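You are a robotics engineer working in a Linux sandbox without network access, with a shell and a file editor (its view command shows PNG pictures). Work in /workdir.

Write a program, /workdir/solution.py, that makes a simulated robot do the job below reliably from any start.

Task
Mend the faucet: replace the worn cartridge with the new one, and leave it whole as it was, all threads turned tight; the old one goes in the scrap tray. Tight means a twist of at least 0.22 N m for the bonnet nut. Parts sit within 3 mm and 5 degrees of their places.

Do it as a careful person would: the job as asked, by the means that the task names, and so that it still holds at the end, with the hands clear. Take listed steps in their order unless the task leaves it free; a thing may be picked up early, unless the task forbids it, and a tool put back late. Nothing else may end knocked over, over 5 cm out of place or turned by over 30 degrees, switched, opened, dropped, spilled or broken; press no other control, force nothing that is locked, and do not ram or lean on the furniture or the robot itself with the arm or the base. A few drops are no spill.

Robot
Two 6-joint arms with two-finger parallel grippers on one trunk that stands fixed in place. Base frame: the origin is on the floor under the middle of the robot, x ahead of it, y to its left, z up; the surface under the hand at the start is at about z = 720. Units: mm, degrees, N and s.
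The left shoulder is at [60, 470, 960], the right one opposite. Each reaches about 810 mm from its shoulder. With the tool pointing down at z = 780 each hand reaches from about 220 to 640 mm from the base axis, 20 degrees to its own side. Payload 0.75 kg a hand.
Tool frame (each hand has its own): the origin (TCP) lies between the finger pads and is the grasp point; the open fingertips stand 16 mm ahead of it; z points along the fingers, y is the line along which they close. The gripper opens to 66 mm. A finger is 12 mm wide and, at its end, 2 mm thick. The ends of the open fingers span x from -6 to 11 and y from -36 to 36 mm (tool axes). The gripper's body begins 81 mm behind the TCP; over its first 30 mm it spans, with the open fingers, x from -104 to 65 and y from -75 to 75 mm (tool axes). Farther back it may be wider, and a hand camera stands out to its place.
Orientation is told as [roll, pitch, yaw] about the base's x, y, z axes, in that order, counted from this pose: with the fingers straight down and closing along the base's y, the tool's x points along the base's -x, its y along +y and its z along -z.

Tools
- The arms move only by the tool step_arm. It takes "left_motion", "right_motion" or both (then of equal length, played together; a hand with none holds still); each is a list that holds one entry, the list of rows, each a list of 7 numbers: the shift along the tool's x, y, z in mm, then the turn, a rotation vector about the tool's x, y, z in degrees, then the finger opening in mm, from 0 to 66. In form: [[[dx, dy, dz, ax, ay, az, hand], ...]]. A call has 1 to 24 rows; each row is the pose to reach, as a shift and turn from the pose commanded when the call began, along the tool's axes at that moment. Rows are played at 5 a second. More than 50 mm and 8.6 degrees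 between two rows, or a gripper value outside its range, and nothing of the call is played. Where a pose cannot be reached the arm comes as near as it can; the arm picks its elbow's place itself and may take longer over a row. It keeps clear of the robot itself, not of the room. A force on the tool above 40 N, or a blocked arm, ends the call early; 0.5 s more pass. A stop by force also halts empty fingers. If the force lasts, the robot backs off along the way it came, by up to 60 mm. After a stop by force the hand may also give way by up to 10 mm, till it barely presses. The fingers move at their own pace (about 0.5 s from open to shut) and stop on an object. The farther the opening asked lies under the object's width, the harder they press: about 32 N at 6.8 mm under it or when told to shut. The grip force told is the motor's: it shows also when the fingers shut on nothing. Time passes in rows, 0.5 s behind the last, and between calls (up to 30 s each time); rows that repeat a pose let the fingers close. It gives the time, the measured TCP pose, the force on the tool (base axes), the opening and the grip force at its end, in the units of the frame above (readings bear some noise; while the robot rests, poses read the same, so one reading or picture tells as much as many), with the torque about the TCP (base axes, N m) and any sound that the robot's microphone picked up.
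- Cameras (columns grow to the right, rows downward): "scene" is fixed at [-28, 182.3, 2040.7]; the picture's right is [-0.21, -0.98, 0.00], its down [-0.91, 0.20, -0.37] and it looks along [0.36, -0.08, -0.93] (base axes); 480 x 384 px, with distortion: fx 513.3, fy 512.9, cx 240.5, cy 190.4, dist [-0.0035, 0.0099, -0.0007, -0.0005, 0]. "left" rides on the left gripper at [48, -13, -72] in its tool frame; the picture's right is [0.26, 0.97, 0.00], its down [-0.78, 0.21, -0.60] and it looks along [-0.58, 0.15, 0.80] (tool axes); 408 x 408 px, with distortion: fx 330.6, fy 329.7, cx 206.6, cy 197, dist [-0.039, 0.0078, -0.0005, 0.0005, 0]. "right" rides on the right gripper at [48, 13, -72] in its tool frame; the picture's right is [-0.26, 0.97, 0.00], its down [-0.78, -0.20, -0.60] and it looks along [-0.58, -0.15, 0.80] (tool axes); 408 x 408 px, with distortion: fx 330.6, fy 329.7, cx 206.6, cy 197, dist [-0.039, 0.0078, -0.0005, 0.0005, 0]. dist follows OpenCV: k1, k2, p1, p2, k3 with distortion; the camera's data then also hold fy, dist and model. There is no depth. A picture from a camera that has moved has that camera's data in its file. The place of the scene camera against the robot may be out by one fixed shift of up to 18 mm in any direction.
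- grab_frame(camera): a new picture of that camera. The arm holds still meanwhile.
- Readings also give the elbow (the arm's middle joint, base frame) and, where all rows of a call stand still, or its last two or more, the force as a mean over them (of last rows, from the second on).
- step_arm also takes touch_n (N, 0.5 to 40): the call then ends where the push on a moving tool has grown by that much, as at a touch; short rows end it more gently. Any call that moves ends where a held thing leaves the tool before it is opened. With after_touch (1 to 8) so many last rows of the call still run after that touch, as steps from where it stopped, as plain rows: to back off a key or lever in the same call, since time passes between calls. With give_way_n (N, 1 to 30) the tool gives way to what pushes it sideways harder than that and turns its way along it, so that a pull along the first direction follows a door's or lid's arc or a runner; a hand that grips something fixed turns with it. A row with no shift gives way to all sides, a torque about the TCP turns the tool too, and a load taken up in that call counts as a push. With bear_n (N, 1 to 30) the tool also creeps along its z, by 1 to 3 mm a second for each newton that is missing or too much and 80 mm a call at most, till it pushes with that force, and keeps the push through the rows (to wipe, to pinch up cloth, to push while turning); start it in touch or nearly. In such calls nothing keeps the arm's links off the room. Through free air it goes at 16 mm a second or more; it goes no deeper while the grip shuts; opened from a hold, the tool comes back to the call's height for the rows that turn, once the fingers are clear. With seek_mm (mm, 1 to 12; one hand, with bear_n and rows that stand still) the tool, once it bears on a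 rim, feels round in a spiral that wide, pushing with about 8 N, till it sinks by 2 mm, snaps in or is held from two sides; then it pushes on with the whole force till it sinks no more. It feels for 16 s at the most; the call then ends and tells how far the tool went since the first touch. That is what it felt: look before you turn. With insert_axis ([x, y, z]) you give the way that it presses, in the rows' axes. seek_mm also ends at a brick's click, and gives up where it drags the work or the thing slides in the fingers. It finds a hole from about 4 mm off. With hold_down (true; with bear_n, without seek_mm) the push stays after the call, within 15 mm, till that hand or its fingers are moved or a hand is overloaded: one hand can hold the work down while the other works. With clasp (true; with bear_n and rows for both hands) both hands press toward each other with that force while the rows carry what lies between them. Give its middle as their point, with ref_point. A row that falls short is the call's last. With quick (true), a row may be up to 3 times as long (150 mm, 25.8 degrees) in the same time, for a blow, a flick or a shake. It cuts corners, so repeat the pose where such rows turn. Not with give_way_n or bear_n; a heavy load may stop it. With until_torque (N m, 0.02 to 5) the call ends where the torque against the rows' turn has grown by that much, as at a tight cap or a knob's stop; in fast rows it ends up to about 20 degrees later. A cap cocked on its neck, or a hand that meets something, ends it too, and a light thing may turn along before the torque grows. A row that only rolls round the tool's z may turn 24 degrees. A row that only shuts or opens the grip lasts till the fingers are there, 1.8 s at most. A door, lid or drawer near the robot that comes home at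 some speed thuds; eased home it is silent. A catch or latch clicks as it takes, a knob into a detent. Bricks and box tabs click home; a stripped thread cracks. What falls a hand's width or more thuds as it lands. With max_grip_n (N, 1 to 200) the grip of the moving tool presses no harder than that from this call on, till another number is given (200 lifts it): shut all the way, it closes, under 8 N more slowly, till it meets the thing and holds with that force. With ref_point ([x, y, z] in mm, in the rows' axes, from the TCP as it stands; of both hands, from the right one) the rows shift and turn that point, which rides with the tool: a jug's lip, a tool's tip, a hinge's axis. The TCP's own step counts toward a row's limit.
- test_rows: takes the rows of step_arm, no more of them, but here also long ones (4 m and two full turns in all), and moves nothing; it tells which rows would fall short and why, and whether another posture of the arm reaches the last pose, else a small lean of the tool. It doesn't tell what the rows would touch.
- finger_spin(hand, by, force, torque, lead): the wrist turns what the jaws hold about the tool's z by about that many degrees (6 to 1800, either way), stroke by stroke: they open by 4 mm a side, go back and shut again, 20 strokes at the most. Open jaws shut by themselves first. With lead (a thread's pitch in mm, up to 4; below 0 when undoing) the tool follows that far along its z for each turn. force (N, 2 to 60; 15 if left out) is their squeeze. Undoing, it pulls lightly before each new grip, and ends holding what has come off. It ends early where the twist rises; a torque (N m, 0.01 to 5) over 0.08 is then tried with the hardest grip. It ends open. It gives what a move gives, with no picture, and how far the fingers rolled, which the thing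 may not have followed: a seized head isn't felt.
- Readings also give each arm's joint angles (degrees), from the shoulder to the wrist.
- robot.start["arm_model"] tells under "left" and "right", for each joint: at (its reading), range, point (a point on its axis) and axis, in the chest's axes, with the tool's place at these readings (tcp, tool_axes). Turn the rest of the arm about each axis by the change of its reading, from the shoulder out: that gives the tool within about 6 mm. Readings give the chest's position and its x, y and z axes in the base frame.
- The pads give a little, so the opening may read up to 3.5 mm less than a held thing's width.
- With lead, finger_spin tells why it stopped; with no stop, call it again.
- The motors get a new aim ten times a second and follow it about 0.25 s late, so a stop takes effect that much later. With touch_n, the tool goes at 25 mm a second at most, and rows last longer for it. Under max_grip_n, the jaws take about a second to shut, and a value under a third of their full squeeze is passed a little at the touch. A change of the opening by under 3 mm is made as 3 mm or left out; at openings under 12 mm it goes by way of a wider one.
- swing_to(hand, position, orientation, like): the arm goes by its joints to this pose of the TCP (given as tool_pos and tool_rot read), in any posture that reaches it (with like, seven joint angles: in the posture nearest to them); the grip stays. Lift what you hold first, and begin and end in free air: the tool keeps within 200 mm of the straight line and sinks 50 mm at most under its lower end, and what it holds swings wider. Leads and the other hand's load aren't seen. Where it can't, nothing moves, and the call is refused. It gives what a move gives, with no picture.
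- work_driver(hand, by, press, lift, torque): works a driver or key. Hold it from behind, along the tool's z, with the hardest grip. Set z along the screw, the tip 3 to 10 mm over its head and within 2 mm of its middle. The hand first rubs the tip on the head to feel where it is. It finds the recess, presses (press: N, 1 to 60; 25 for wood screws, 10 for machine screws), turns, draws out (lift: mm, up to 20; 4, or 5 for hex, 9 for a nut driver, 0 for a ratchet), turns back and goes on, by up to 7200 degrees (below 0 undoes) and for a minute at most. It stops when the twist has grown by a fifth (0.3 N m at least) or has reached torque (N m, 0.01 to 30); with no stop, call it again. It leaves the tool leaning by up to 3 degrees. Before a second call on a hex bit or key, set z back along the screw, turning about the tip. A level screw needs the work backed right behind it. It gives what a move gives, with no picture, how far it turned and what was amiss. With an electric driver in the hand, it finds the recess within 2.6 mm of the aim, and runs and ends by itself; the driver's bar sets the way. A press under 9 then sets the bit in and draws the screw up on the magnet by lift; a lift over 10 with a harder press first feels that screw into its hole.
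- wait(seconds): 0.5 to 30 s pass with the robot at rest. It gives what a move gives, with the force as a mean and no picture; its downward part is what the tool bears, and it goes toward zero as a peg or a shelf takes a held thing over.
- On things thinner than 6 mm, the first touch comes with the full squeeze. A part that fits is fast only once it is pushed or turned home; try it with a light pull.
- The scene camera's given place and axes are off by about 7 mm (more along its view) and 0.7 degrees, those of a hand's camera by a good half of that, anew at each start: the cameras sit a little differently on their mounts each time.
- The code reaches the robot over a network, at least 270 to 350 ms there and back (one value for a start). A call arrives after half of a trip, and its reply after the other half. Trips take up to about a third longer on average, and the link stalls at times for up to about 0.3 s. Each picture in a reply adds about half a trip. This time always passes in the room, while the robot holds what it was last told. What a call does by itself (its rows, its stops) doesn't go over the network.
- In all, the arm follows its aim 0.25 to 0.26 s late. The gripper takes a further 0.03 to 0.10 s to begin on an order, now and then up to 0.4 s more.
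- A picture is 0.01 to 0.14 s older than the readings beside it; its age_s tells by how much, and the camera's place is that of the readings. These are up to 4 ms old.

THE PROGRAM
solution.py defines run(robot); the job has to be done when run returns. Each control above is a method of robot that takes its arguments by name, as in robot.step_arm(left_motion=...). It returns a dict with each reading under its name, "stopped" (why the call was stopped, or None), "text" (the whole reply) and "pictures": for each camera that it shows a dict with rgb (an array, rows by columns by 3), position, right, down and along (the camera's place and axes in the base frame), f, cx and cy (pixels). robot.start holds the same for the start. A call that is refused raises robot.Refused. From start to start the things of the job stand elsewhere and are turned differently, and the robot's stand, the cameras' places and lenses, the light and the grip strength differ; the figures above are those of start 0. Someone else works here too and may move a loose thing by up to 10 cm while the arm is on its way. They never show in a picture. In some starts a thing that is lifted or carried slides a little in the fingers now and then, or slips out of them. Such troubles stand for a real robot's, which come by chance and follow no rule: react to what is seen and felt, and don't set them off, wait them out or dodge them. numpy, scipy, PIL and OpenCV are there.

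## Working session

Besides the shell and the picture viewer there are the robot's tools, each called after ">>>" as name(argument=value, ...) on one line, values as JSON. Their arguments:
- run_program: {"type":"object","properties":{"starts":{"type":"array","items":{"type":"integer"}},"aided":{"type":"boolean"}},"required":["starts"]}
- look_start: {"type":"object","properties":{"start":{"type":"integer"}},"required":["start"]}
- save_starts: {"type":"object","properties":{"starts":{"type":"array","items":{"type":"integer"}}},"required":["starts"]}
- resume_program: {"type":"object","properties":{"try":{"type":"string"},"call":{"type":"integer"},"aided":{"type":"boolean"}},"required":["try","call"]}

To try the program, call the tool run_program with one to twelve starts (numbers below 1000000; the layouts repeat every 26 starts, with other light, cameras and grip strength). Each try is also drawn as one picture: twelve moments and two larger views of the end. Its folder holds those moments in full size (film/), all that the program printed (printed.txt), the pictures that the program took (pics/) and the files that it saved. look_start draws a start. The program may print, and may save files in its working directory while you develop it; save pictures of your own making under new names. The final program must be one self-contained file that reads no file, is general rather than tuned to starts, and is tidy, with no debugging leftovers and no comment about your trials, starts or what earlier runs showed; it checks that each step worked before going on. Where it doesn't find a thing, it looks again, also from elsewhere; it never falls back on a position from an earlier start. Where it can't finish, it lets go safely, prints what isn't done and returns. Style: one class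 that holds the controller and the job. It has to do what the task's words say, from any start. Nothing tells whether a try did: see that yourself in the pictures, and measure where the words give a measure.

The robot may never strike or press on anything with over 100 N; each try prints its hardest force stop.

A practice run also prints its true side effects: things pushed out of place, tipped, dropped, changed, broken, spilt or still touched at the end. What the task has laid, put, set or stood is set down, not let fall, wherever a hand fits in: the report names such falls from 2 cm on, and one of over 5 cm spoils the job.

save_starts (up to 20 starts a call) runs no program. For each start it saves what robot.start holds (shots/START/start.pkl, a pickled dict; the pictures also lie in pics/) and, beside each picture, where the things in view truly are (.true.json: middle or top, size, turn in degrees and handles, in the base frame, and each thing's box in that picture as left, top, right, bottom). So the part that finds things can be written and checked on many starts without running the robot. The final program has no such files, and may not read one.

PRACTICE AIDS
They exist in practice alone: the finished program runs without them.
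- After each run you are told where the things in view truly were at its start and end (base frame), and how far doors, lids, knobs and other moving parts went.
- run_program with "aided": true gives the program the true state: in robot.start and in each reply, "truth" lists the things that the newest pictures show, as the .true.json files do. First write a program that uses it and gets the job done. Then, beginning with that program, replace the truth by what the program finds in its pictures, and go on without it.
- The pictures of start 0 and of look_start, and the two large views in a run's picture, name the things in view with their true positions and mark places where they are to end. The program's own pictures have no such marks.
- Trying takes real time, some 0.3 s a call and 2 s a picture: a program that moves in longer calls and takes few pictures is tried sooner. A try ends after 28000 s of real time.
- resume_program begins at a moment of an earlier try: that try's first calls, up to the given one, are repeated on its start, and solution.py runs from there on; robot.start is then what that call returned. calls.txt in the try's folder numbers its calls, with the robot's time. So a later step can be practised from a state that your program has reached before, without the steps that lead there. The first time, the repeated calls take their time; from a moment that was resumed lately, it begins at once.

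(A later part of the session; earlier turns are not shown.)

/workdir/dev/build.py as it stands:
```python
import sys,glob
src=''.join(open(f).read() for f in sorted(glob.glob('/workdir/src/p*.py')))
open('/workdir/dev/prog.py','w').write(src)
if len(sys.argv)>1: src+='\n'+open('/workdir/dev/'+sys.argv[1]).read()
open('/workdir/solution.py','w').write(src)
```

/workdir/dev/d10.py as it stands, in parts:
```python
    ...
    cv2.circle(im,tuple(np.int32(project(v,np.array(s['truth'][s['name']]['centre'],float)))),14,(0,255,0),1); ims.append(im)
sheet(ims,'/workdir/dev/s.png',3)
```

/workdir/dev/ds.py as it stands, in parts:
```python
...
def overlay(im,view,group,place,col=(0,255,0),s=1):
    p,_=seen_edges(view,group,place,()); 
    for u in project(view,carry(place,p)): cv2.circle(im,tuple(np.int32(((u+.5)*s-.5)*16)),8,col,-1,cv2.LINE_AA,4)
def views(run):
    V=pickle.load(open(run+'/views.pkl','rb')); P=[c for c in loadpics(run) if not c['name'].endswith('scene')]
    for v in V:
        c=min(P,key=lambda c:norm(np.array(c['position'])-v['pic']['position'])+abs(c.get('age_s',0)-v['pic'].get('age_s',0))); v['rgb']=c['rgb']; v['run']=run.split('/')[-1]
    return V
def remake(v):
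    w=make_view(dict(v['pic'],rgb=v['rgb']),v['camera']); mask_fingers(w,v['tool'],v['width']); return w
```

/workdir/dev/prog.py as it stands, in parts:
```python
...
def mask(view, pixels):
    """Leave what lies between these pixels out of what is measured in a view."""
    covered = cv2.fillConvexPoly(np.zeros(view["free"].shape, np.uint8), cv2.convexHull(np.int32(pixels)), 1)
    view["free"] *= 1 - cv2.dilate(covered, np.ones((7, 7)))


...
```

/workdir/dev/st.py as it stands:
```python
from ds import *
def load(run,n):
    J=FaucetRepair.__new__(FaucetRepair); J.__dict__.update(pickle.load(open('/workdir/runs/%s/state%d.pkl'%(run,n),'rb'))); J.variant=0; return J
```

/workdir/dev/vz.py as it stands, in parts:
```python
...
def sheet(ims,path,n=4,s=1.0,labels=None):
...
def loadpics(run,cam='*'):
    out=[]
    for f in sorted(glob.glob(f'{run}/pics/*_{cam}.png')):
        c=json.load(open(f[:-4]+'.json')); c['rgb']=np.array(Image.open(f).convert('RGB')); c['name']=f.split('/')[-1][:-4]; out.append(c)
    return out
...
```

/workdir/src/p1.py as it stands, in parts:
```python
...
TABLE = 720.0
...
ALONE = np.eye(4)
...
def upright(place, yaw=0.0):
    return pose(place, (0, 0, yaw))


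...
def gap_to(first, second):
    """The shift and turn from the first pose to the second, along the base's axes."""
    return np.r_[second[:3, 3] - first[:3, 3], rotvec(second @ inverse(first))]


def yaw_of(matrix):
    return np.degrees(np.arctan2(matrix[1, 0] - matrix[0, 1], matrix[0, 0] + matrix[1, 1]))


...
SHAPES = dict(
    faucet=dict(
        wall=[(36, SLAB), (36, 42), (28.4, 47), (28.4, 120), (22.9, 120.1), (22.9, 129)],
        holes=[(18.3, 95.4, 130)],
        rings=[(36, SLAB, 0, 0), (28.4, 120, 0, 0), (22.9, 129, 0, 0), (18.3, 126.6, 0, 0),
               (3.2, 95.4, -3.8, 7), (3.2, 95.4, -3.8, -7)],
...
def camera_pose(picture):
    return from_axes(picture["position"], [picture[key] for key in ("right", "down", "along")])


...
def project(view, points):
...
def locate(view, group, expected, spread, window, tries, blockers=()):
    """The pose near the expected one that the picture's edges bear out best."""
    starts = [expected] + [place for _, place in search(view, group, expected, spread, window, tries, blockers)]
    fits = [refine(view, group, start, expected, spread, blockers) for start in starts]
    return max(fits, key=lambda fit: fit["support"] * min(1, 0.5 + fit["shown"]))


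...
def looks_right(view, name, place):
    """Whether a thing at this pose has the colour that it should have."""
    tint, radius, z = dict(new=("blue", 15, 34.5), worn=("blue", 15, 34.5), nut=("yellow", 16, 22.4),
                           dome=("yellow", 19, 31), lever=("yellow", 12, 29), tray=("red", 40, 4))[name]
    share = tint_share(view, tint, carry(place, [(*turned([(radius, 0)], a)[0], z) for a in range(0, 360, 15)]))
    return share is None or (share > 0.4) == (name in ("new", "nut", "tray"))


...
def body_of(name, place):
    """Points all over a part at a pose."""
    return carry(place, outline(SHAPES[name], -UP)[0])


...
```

```bash
cd /workdir; python dev/build.py; cp solution.py dev/valid_v2.py; tail -4 solution.py; grep -c "truth\|open(" solution.py
```

```text
def run(robot):
    FaucetRepair(robot).work()
0
```

>>> run_program(starts=[40,41,42,43,44,45,46,47,48,49,50,51])

```text
start 40: the program ran to its end; ended at 892 s after 435 calls; force stops 0; side effects: none; picture: runs/038_start40/film.png
truly, at the start (base frame, mm): new cartridge middle [352.0, -69.0, 758.0], turned -129.0 degrees; trim dome middle [520.0, 150.0, 856.0], turned -90.0 degrees; faucet lever middle [489.0, 150.0, 892.0], turned -90.0 degrees; scrap tray top [510.0, -140.0, 724.0], turned -90.0 degrees; scrap tray middle [510.0, -140.0, 734.0], turned -90.0 degrees
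truly, at the end (base frame, mm): trim dome middle [520.0, 150.0, 856.0], turned -97.0 degrees; faucet lever middle [489.0, 151.0, 892.0], turned -91.0 degrees; worn cartridge middle [515.0, -139.0, 763.0], turned -54.0 degrees; scrap tray top [510.0, -140.0, 724.0], turned -90.0 degrees
The faucet is mended, and the worn cartridge is in the scrap tray.

start 41: the program ran to its end; ended at 851 s after 425 calls; force stops 1, the hardest at 40 N; side effects: none; picture: runs/038_start41/film.png
truly, at the start (base frame, mm): new cartridge middle [428.0, 8.0, 758.0], turned -117.0 degrees; trim dome middle [474.0, 191.0, 856.0], turned -45.0 degrees; faucet lever middle [452.0, 169.0, 892.0], turned -45.0 degrees; scrap tray top [576.0, -50.0, 724.0], turned 38.0 degrees; scrap tray middle [576.0, -50.0, 734.0], turned 38.0 degrees
truly, at the end (base frame, mm): trim dome middle [474.0, 191.0, 856.0], turned -55.0 degrees; faucet lever middle [452.0, 169.0, 892.0], turned -45.0 degrees; worn cartridge middle [582.0, -48.0, 763.0], turned 38.0 degrees; scrap tray top [576.0, -50.0, 724.0], turned 38.0 degrees
The faucet is mended, and the worn cartridge is in the scrap tray.

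start 42: the program ran to its end; ended at 2343 s after 565 calls; force stops 52, the hardest at 63 N; side effects: none; picture: runs/038_start42/film.png
truly, at the start (base frame, mm): new cartridge middle [578.0, 89.0, 758.0], turned -58.0 degrees; trim dome middle [403.0, 120.0, 856.0], turned -45.0 degrees; faucet lever middle [381.0, 98.0, 892.0], turned -45.0 degrees; scrap tray top [601.0, -92.0, 724.0], turned -45.0 degrees; faucet leaflet middle [641.0, 292.0, 853.0], turned -31.0 degrees; scrap tray middle [601.0, -92.0, 734.0], turned -45.0 degrees
truly, at the end (base frame, mm): new cartridge middle [578.0, 89.0, 758.0], turned -58.0 degrees; trim dome middle [403.0, 120.0, 856.0], turned -45.0 degrees; faucet lever middle [572.0, 210.0, 738.0], turned -139.0 degrees; worn cartridge middle [402.0, 119.0, 853.0], turned -45.0 degrees; scrap tray top [601.0, -92.0, 724.0], turned -45.0 degrees
Mishap: the lever has slipped out of the fingers
Mishap: neither arm can bring the lever to the table
Mishap: neither arm can bring the lever to the table
Mishap: neither arm can bring the lever to the table
Mishap: neither arm can bring the lever to the table
Mishap: it found no way there; nothing moved
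Mishap: neither arm can bring the lever to the table
Mishap: neither arm can bring the lever to the table
Mishap: there is no clear way for the left arm
Mishap: there is no clear way for the left arm
Not done: the lever is not brought to the table.
Not done: the dome is not brought to the table.
Not done: the bonnet nut is not brought to the table.
Not done: the worn cartridge is not brought to the tray.
Not done: the new cartridge is not brought to the faucet.
Not done: the bonnet nut is not brought to the faucet.
Not done: the dome is not brought to the faucet.
Not done: the lever is not brought to the faucet.
Mishap: there is no clear way for the left arm

start 43: the program ran to its end; ended at 897 s after 450 calls; force stops 1, the hardest at 44 N; side effects: none; picture: runs/038_start43/film.png
truly, at the start (base frame, mm): new cartridge middle [529.0, -51.0, 758.0], turned -147.0 degrees; trim dome middle [420.0, 50.0, 856.0], turned -90.0 degrees; faucet lever middle [389.0, 50.0, 892.0], turned -90.0 degrees; scrap tray top [313.0, -153.0, 724.0], turned -17.0 degrees; scrap tray middle [313.0, -153.0, 734.0], turned -17.0 degrees
truly, at the end (base frame, mm): trim dome middle [420.0, 50.0, 856.0], turned -101.0 degrees; faucet lever middle [389.0, 50.0, 892.0], turned -91.0 degrees; worn cartridge middle [325.0, -153.0, 763.0], turned -39.0 degrees; scrap tray top [313.0, -153.0, 724.0], turned -17.0 degrees
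Mishap: the new cartridge can't be put in place as it is held
The faucet is mended, and the worn cartridge is in the scrap tray.

start 44: the program ran to its end; ended at 902 s after 431 calls; force stops 0; side effects: none; picture: runs/038_start44/film.png
truly, at the start (base frame, mm): new cartridge middle [417.0, -48.0, 758.0], turned -73.0 degrees; trim dome middle [403.0, 120.0, 856.0], turned -45.0 degrees; faucet lever middle [381.0, 98.0, 892.0], turned -45.0 degrees; scrap tray top [601.0, -92.0, 724.0], turned -45.0 degrees; scrap tray middle [601.0, -92.0, 734.0], turned -45.0 degrees; faucet leaflet middle [671.0, 234.0, 853.0], turned -63.0 degrees
truly, at the end (base frame, mm): trim dome middle [403.0, 120.0, 856.0], turned 153.0 degrees; faucet lever middle [381.0, 99.0, 892.0], turned -46.0 degrees; worn cartridge middle [597.0, -100.0, 763.0], turned -56.0 degrees; scrap tray top [601.0, -92.0, 724.0], turned -45.0 degrees
The faucet is mended, and the worn cartridge is in the scrap tray.

start 45: the program ran to its end; ended at 846 s after 407 calls; force stops 0; side effects: none; picture: runs/038_start45/film.png
truly, at the start (base frame, mm): new cartridge middle [307.0, -8.0, 758.0], turned 52.0 degrees; trim dome middle [403.0, 120.0, 856.0], turned -45.0 degrees; faucet lever middle [381.0, 98.0, 892.0], turned -45.0 degrees; scrap tray top [480.0, -79.0, 724.0], turned -140.0 degrees; faucet leaflet middle [606.0, 391.0, 853.0], turned -49.0 degrees; scrap tray middle [480.0, -79.0, 734.0], turned -140.0 degrees
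truly, at the end (base frame, mm): trim dome middle [403.0, 120.0, 856.0], turned -113.0 degrees; faucet lever middle [382.0, 98.0, 892.0], turned -45.0 degrees; worn cartridge middle [485.0, -72.0, 763.0], turned -47.0 degrees; scrap tray top [480.0, -79.0, 724.0], turned -140.0 degrees; faucet leaflet middle [606.0, 391.0, 853.0], turned -49.0 degrees
The faucet is mended, and the worn cartridge is in the scrap tray.

start 46: the program ran to its end; ended at 855 s after 421 calls; force stops 0; side effects: none; picture: runs/038_start46/film.png
truly, at the start (base frame, mm): new cartridge middle [350.0, 32.0, 758.0], turned 79.0 degrees; trim dome middle [403.0, 120.0, 856.0], turned -45.0 degrees; faucet lever middle [381.0, 98.0, 892.0], turned -45.0 degrees; scrap tray top [601.0, -92.0, 724.0], turned -45.0 degrees; faucet leaflet middle [664.0, 250.0, 853.0], turned -51.0 degrees
truly, at the end (base frame, mm): trim dome middle [403.0, 120.0, 856.0], turned -106.0 degrees; faucet lever middle [381.0, 98.0, 892.0], turned -45.0 degrees; worn cartridge middle [597.0, -101.0, 763.0], turned -55.0 degrees; scrap tray top [601.0, -92.0, 724.0], turned -45.0 degrees
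The faucet is mended, and the worn cartridge is in the scrap tray.

start 47: the program ran to its end; ended at 864 s after 441 calls; force stops 0; side effects: none; picture: runs/038_start47/film.png
truly, at the start (base frame, mm): new cartridge middle [348.0, -58.0, 758.0], turned -48.0 degrees; trim dome middle [520.0, 150.0, 856.0], turned -90.0 degrees; faucet lever middle [489.0, 150.0, 892.0], turned -90.0 degrees; scrap tray top [491.0, -31.0, 724.0], turned -174.0 degrees; scrap tray middle [491.0, -31.0, 734.0], turned -174.0 degrees
truly, at the end (base frame, mm): trim dome middle [520.0, 150.0, 856.0], turned -132.0 degrees; faucet lever middle [489.0, 150.0, 892.0], turned -89.0 degrees; worn cartridge middle [498.0, -30.0, 763.0], turned -46.0 degrees; scrap tray top [491.0, -31.0, 724.0], turned -174.0 degrees
The faucet is mended, and the worn cartridge is in the scrap tray.

start 48: the program ran to its end; ended at 865 s after 434 calls; force stops 0; side effects: none; picture: runs/038_start48/film.png
truly, at the start (base frame, mm): new cartridge middle [547.0, 65.0, 758.0], turned -45.0 degrees; trim dome middle [420.0, 50.0, 856.0], turned -90.0 degrees; faucet lever middle [389.0, 50.0, 892.0], turned -90.0 degrees; scrap tray top [304.0, -133.0, 724.0], turned -63.0 degrees; scrap tray middle [304.0, -133.0, 734.0], turned -63.0 degrees
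truly, at the end (base frame, mm): trim dome middle [420.0, 50.0, 856.0], turned -101.0 degrees; faucet lever middle [389.0, 51.0, 892.0], turned -91.0 degrees; worn cartridge middle [311.0, -133.0, 763.0], turned -35.0 degrees; scrap tray top [304.0, -133.0, 724.0], turned -63.0 degrees
The faucet is mended, and the worn cartridge is in the scrap tray.

start 49: the program ran to its end; ended at 1054 s after 543 calls; force stops 0; side effects: none; picture: runs/038_start49/film.png
truly, at the start (base frame, mm): new cartridge middle [454.0, -36.0, 758.0], turned 39.0 degrees; trim dome middle [474.0, 120.0, 856.0], turned -45.0 degrees; faucet lever middle [452.0, 98.0, 892.0], turned -45.0 degrees; scrap tray top [573.0, -115.0, 724.0], turned 62.0 degrees; scrap tray middle [573.0, -115.0, 734.0], turned 62.0 degrees
truly, at the end (base frame, mm): new cartridge middle [454.0, -36.0, 758.0], turned 39.0 degrees; bonnet nut middle [385.0, 455.0, 731.0], turned 14.0 degrees; trim dome middle [527.0, 313.0, 736.0], turned -109.0 degrees; faucet lever middle [358.0, 328.0, 739.0], turned -118.0 degrees; worn cartridge middle [562.0, -216.0, 759.0], turned 117.0 degrees; scrap tray top [573.0, -115.0, 724.0], turned 62.0 degrees
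Mishap: the scrap tray is not to be seen
Mishap: the scrap tray is not to be seen
Mishap: the scrap tray is not to be seen
Mishap: the scrap tray is not to be seen
Mishap: the scrap tray is not to be seen
Mishap: the scrap tray is not to be seen
Mishap: the scrap tray is not to be seen
Mishap: the scrap tray is not to be seen
Mishap: the scrap tray is not to be seen
Not done: the worn cartridge is not brought to the tray.
Not done: the new cartridge is not brought to the faucet.
Not done: the bonnet nut is not brought to the faucet.
Not done: the dome is not brought to the faucet.
Not done: the lever is not brought to the faucet.

start 50: the program ran to its end; ended at 887 s after 421 calls; force stops 0; side effects: none; picture: runs/038_start50/film.png
truly, at the start (base frame, mm): new cartridge middle [503.0, 22.0, 758.0], turned 110.0 degrees; trim dome middle [403.0, 120.0, 856.0], turned -45.0 degrees; faucet lever middle [381.0, 98.0, 892.0], turned -45.0 degrees; scrap tray top [601.0, -92.0, 724.0], turned -45.0 degrees; faucet leaflet middle [609.0, 323.0, 853.0], turned -65.0 degrees
truly, at the end (base frame, mm): trim dome middle [403.0, 120.0, 856.0], turned -35.0 degrees; faucet lever middle [381.0, 99.0, 892.0], turned -46.0 degrees; worn cartridge middle [575.0, -81.0, 763.0], turned -54.0 degrees; scrap tray top [601.0, -92.0, 724.0], turned -45.0 degrees
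The faucet is mended, and the worn cartridge is in the scrap tray.

start 51: the program ran to its end; ended at 890 s after 421 calls; force stops 1, the hardest at 40 N; side effects: none; picture: runs/038_start51/film.png
truly, at the start (base frame, mm): new cartridge middle [413.0, 52.0, 758.0], turned 25.0 degrees; trim dome middle [520.0, 150.0, 856.0], turned -90.0 degrees; faucet lever middle [489.0, 150.0, 892.0], turned -90.0 degrees; scrap tray top [510.0, -140.0, 724.0], turned -90.0 degrees; scrap tray middle [510.0, -140.0, 734.0], turned -90.0 degrees
truly, at the end (base frame, mm): trim dome middle [520.0, 150.0, 856.0], turned -102.0 degrees; faucet lever middle [551.0, 148.0, 891.0], turned 85.0 degrees; worn cartridge middle [514.0, -148.0, 763.0], turned -55.0 degrees; scrap tray top [510.0, -140.0, 724.0], turned -90.0 degrees
Mishap: the lever has slipped out of the fingers
The faucet is mended, and the worn cartridge is in the scrap tray.
```

```bash
cd /workdir; ls runs/038_start42 runs/038_start42/film | head -30; ls runs/038_start42/pics | wc -l; head -c 600 runs/038_start42/calls.txt; echo; grep -n "stop" runs/038_start42/calls.txt | cut -c1-170 | head -20
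```

```text
runs/038_start42:
calls.txt
film
film.png
pics
printed.txt
solution.py

runs/038_start42/film:
00_0s.png
01_56s.png
02_123s.png
03_239s.png
04_368s.png
05_527s.png
06_838s.png
07_1012s.png
08_1296s.png
09_1608s.png
10_1994s.png
11_2343s.png
254
1 0.9 s swing_to
2 4.6 s step_arm
3 5.8 s swing_to
4 10.5 s step_arm
5 10.9 s grab_frame
6 15.5 s step_arm
7 15.9 s grab_frame
8 21.6 s step_arm
9 22.0 s grab_frame
10 27.4 s step_arm
11 32.1 s step_arm
12 32.5 s grab_frame
13 38.0 s step_arm
14 38.4 s grab_frame
15 42.1 s step_arm
16 42.5 s grab_frame
17 48.0 s step_arm
18 51.5 s step_arm
19 55.7 s step_arm
20 56.2 s grab_frame
21 61.1 s step_arm
22 61.5 s grab_frame
23 66.6 s step_arm
24 71.2 s step_arm
25 71.6 s grab_frame
26 77.0 s step_arm
27 80.7 s step_arm
28 84.3 s step_arm
29 87.8 s step_arm
30 88.2 s grab_frame
31 90.8 s step_arm
32 
```

View /workdir/runs/038_start42/film.png

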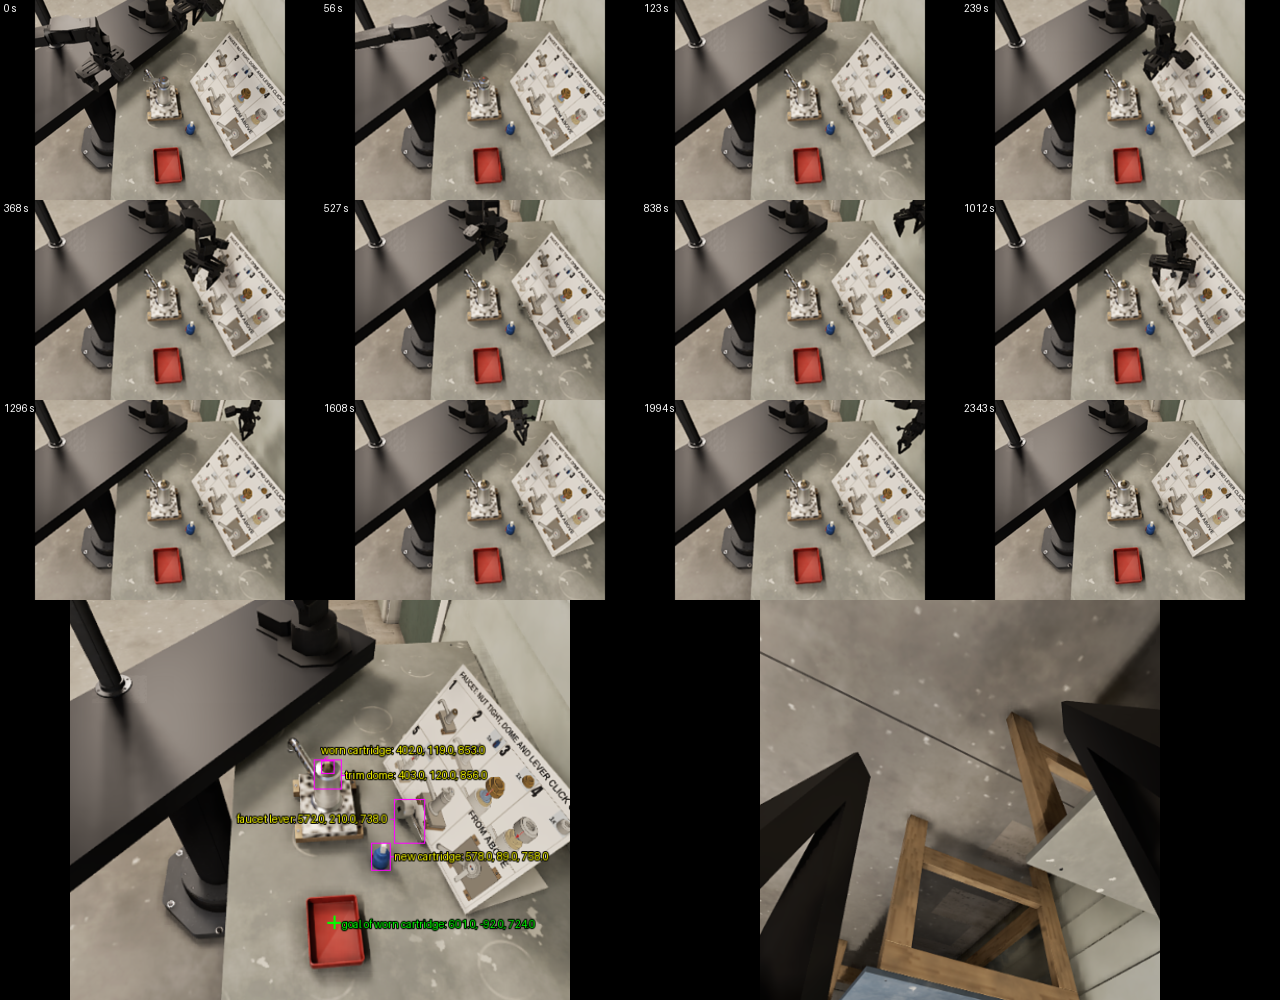

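```bash
cd /workdir/dev; export PYTHONPATH=.:$PYTHONPATH; cat > /tmp/a.py <<'EOF'
from st import *
P=loadpics('/workdir/runs/038_start42')
print(' '.join('%s%s'%(c['name'][:5],tuple(int(x) for x in c['position'])) if not c['name'].endswith('scene') else '\nSCENE'+c['name'][:3] for c in P[12:]).replace(', ',',')[:5200])
P=loadpics('/workdir/runs/038_start51'); print(len(P))
ims=[c['rgb'] for c in P if not c['name'].endswith('scene')][-20:]; lab=[c['name'] for c in P if not c['name'].endswith('scene')][-20:]
sheet(ims,'/workdir/dev/s.png',5,0.7,lab)
P=[c for c in loadpics('/workdir/runs/038_start49') if not c['name'].endswith('scene')][26:42]
sheet([c['rgb'] for c in P],'/workdir/dev/s1.png',4,0.7,[c['name'] for c in P])
EOF
python /tmp/a.py
```

```text
041_l(382,76,1000) 059_l(381,75,997) 
SCENE068 072_l(327,301,921) 076_l(215,202,1025) 079_l(324,161,1080) 081_l(302,20,1063) 084_l(158,196,1026) 088_l(292,273,1022) 092_l(489,207,951) 095_l(459,171,1025) 096_l(459,171,1026) 
SCENE099 101_l(517,140,1029) 105_l(496,278,1024) 109_l(490,103,1024) 113_l(468,269,1024) 114_l(468,269,1024) 
SCENE116 119_l(571,140,1032) 123_l(484,223,1025) 125_l(527,120,952) 128_l(545,117,1036) 129_l(545,117,1035) 132_l(451,144,987) 
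SCENE137 140_l(616,195,1039) 143_l(517,188,1026) 145_l(585,118,956) 148_l(591,172,1044) 149_l(590,172,1044) 152_l(451,141,990) 
SCENE157 160_l(552,138,1031) 162_l(524,100,1032) 165_l(556,98,1031) 167_l(460,57,1081) 174_l(359,282,928) 182_l(407,448,967) 187_l(394,540,983) 193_l(357,574,952) 198_l(375,382,1002) 203_l(359,586,981) 209_l(440,525,966) 228_l(340,603,983) 232_l(451,588,966) 278_l(473,613,957) 
SCENE292 295_l(596,183,1040) 299_l(496,221,926) 303_l(593,147,1030) 305_l(599,141,1044) 310_l(481,114,1086) 313_l(368,239,961) 318_l(391,511,958) 320_l(411,562,1023) 324_l(616,601,1023) 328_l(385,460,987) 332_l(427,603,1020) 337_l(414,449,1041) 343_l(414,584,958) 346_l(426,606,1021) 348_l(612,648,1027) 352_l(346,569,937) 357_l(466,639,954) 360_l(517,668,949) 376_l(536,620,1027) 380_l(459,667,950) 390_l(601,579,988) 406_l(555,618,998) 417_l(565,151,1040) 422_l(608,151,956) 424_l(591,244,1025) 430_l(450,283,1035) 435_l(462,279,959) 437_l(530,254,1024) 439_l(561,191,1025) 444_l(404,440,1010) 451_l(545,230,1035) 453_l(625,163,1050) 457_l(591,233,921) 458_l(592,232,924) 
SCENE465 467_l(457,279,1025) 469_l(463,234,1026) 471_l(493,231,1014) 474_l(474,167,1078) 476_l(320,183,1060) 479_l(362,288,947) 483_l(385,536,947) 486_l(354,566,1014) 495_l(340,592,914) 500_l(317,458,927) 505_l(393,574,929) 507_l(369,597,1003) 510_l(401,608,946) 514_l(321,531,893) 525_l(417,654,931) 527_l(419,669,949) 549_l(548,552,1024) 553_l(395,680,949) 
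SCENE582 584_l(282,429,921) 586_l(301,396,964) 589_l(311,547,959) 591_l(291,477,894) 594_l(339,540,949) 599_l(316,393,882) 605_l(331,523,908) 607_l(382,466,979) 612_l(535,609,1023) 617_l(462,197,1026) 619_l(547,119,1033) 620_l(546,120,1033) 623_l(450,143,987)
57
```

View /workdir/dev/s.png

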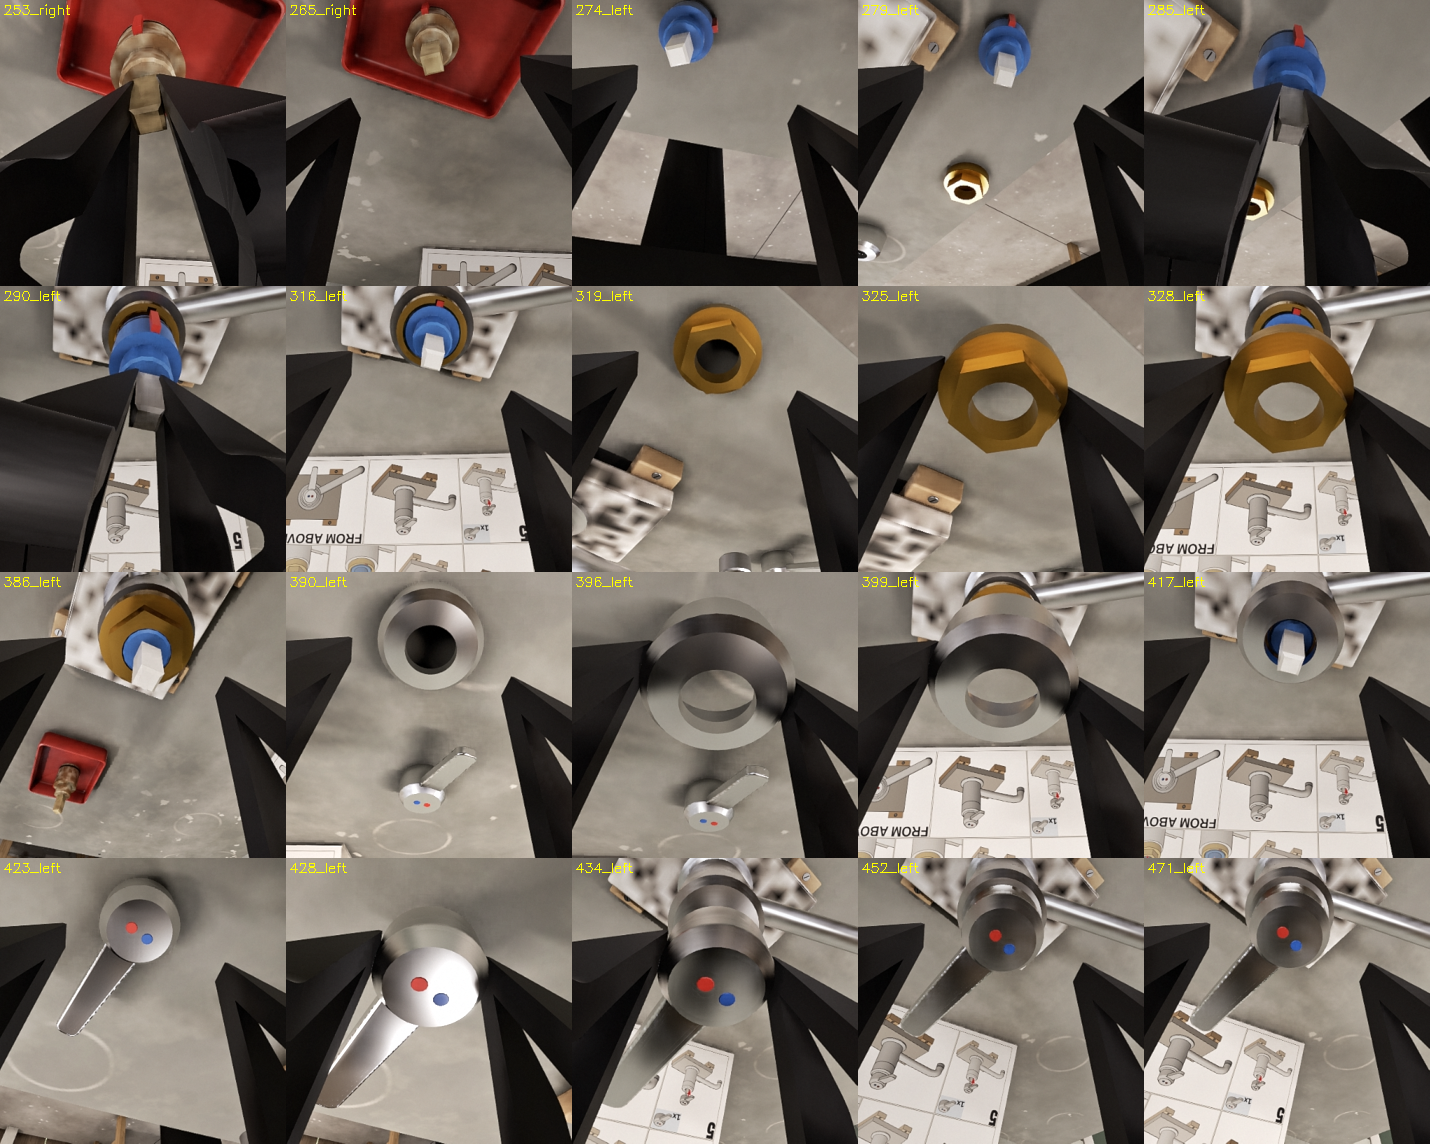

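View /workdir/dev/s1.png

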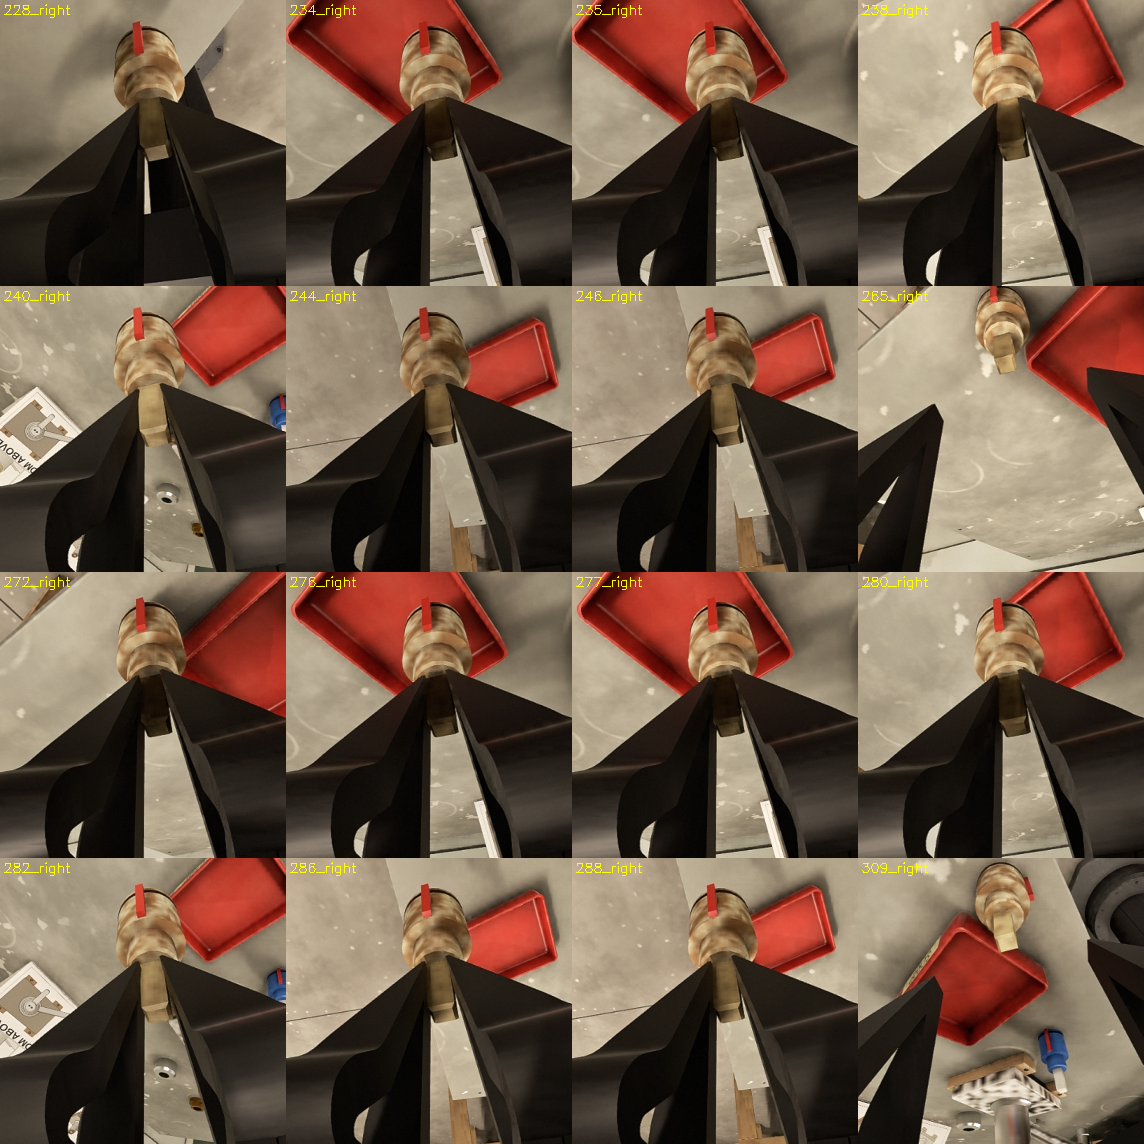

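```bash
cd /workdir/dev; export PYTHONPATH=.:$PYTHONPATH; cat > /tmp/a.py <<'EOF'
from st import *
ims=[];lab=[]; TV=[]
for run in sorted(glob.glob('/workdir/runs/03[4-7]_*')):
    try: V=views(run)
    except Exception: continue
    for v in V:
        if v['caller'][0] in('sight','scan') and v['held']=='worn' and 'tray' in v['truth']: TV.append(v)
pickle.dump(TV,open('tray.pkl','wb'))
for v in TV:
    w=remake(v); mask(w,project(w,body_of('worn',v['tool']@v['hold']))); t=v['truth']['tray']; e=v['places']['tray']
    e=upright((*e[:2,3],TABLE),yaw_of(e)); sp=np.array((6,6,1.5,.5,.5,5.))
    f=locate(w,[(SHAPES['tray'],ALONE)],e,sp,20,40); T=upright((*t['centre'][:2],720),t['yaw']+90)
    g=locate(w,[(SHAPES['tray'],ALONE)],T,sp,40,80)
    print(v['run'][2:],v['n'],'guess',np.int32(gap_to(T,e)[:2]),int((yaw_of(e)-yaw_of(T)+90)%180-90),'fit %.2f %.2f'%(f['support'],f['shown']),np.int32(gap_to(T,f['pose'])[:3]),'best %.2f'%g['support'],np.int32(gap_to(T,g['pose'])[:3]),looks_right(w,'tray',f['pose']))
    if f['support']<0.5 and len(ims)<8:
        im=cv2.resize(v['rgb'],None,fx=1.3,fy=1.3); overlay(im,w,[(SHAPES['tray'],ALONE)],g['pose'],(0,255,0),1.3); ims.append(im); lab.append(v['run']+' %d'%v['n'])
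sheet(ims,'/workdir/dev/s.png',4,0.8,lab)
EOF
python /tmp/a.py
```

```text
4_start10 206 guess [  1  12] -90 fit 0.41 0.44 [ 4 15 -1] best 0.34 [ -7 -16   0] True
4_start10 209 guess [  1  12] -90 fit 0.68 0.25 [  2  13   0] best 0.29 [ 15  26   0] True
4_start10 211 guess [  1  12] -90 fit 0.82 0.42 [  7  15   0] best 0.47 [ 24  12   0] True
4_start109 178 guess [-8 -8] -90 fit 0.49 0.57 [ 0 -1  3] best 0.37 [ 15 -12   0] True
4_start11 215 guess [ 1 -4] -90 fit 0.44 0.35 [ 0 -2  0] best 0.35 [  0 -16   0] True
4_start11 218 guess [ 1 -4] -90 fit 0.72 0.30 [ 0 -4  1] best 0.28 [-1  0  0] True
4_start12 204 guess [ 12   1] -90 fit 0.41 0.47 [ 2 -6 -3] best 0.30 [  5 -21   0] True
4_start12 207 guess [ 12   1] -90 fit 0.48 0.39 [-3 -3 -1] best 0.27 [  3 -21   0] True
4_start14 200 guess [12 -4] -90 fit 0.51 0.41 [ 1 -3 -2] best 0.35 [-14 -14   0] True
4_start15 216 guess [ 2 -3] -88 fit 0.56 0.32 [ 1  6  0] best 0.11 [-1  0  0] True
4_start16 224 guess [-7 12] -90 fit 0.43 0.37 [ 0  3 -1] best 0.40 [  0 -15   0] True
4_start17 209 guess [-3  5] -88 fit 0.54 0.48 [-2 -6 -3] best 0.33 [ 14   5   0] True
4_start18 207 guess [-3  4] -90 fit 0.48 0.42 [ 1  2 -4] best 0.31 [  0 -17   0] True
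4_start9 211 guess [ 6  0] 87 fit 0.45 0.44 [ 1 -1 -3] best 0.25 [11 -5  0] True
6_start31 234 guess [-3 -1] 89 fit 0.55 0.33 [-8  2  0] best 0.40 [-17 -12   0] True
6_start33 414 guess [-4  0] -90 fit 0.45 0.38 [-3  0 -3] best 0.36 [-14 -13   0] True
7_start31 208 guess [  0 -16] -90 fit 0.28 0.33 [-3 -7 -5] best 0.34 [-16 -15   0] True
7_start31 211 guess [  0 -16] -90 fit 0.72 0.19 [-9 -5  0] best 0.48 [  5 -19   0] True
7_start31 213 guess [  0 -16] -90 fit 0.67 0.45 [-1 -4  0] best 0.24 [ 30 -19  -1] True
7_start34 220 guess [-6 13] -90 fit 0.27 0.48 [-3 11  0] best 0.30 [  3 -22   0] True
7_start34 223 guess [-6 13] -90 fit 0.34 0.42 [-3 -1 -1] best 0.30 [-24  -8   0] True
7_start34 225 guess [-6 13] -90 fit 0.41 0.70 [-4  0 -3] best 0.41 [-16 -10   0] True
7_start35 207 guess [-2  8] 87 fit 0.51 0.40 [-2 -1  0] best 0.25 [ 12  13   0] True
7_start35 210 guess [-2  8] 87 fit 0.47 0.34 [ 9  1  0] best 0.57 [-4 12  0] True
7_start36 316 guess [ 1  4] -90 fit 0.36 0.48 [  1  11   2] best 0.32 [ 2 -6  0] True
7_start36 319 guess [ 1  4] -90 fit 0.71 0.32 [  2  12   1] best 0.26 [ 3 -1  0] True
```

View /workdir/dev/s.png

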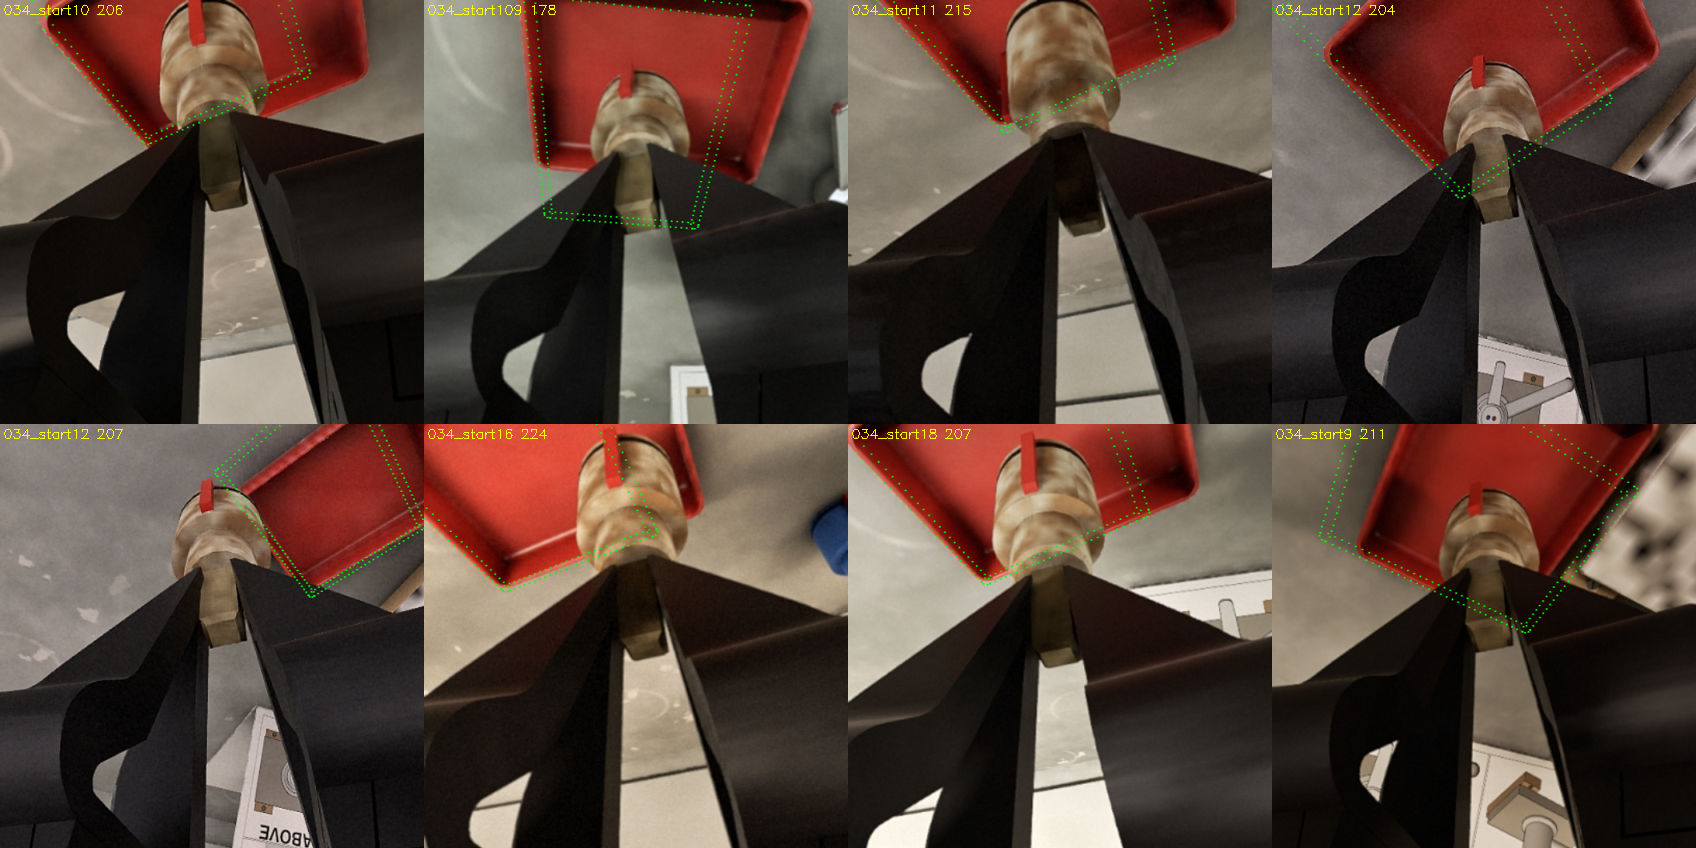

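```bash
cd /workdir; ls; wc -l src/*.py solution.py; ls runs | tail -20; cat dev/ed.py; cat dev/build.py
```

```text
dev
pics
runs
shots
solution.py
src
start0
v
   707 src/p1.py
   208 src/p2.py
   268 src/p3.py
   344 src/p4.py
   308 src/p5.py
  1835 solution.py
  3670 total
036_start33
036_start34
037_start31
037_start32
037_start34
037_start35
037_start36
037_start37
038_start40
038_start41
038_start42
038_start43
038_start44
038_start45
038_start46
038_start47
038_start48
038_start49
038_start50
038_start51
def sub(f,a,b):
    s=open(f).read(); assert s.count(a)==1,(f,a,s.count(a)); open(f,'w').write(s.replace(a,b))
def cut(f,a,b,new):
    s=open(f).read(); i=s.index(a); j=s.index(b,i) if b else len(s); open(f,'w').write(s[:i]+new+s[j:])
p1,p2,p3,p4,p5=['/workdir/src/p%d.py'%i for i in range(1,6)]
import sys,glob
src=''.join(open(f).read() for f in sorted(glob.glob('/workdir/src/p*.py')))
open('/workdir/dev/prog.py','w').write(src)
if len(sys.argv)>1: src+='\n'+open('/workdir/dev/'+sys.argv[1]).read()
open('/workdir/solution.py','w').write(src)
```

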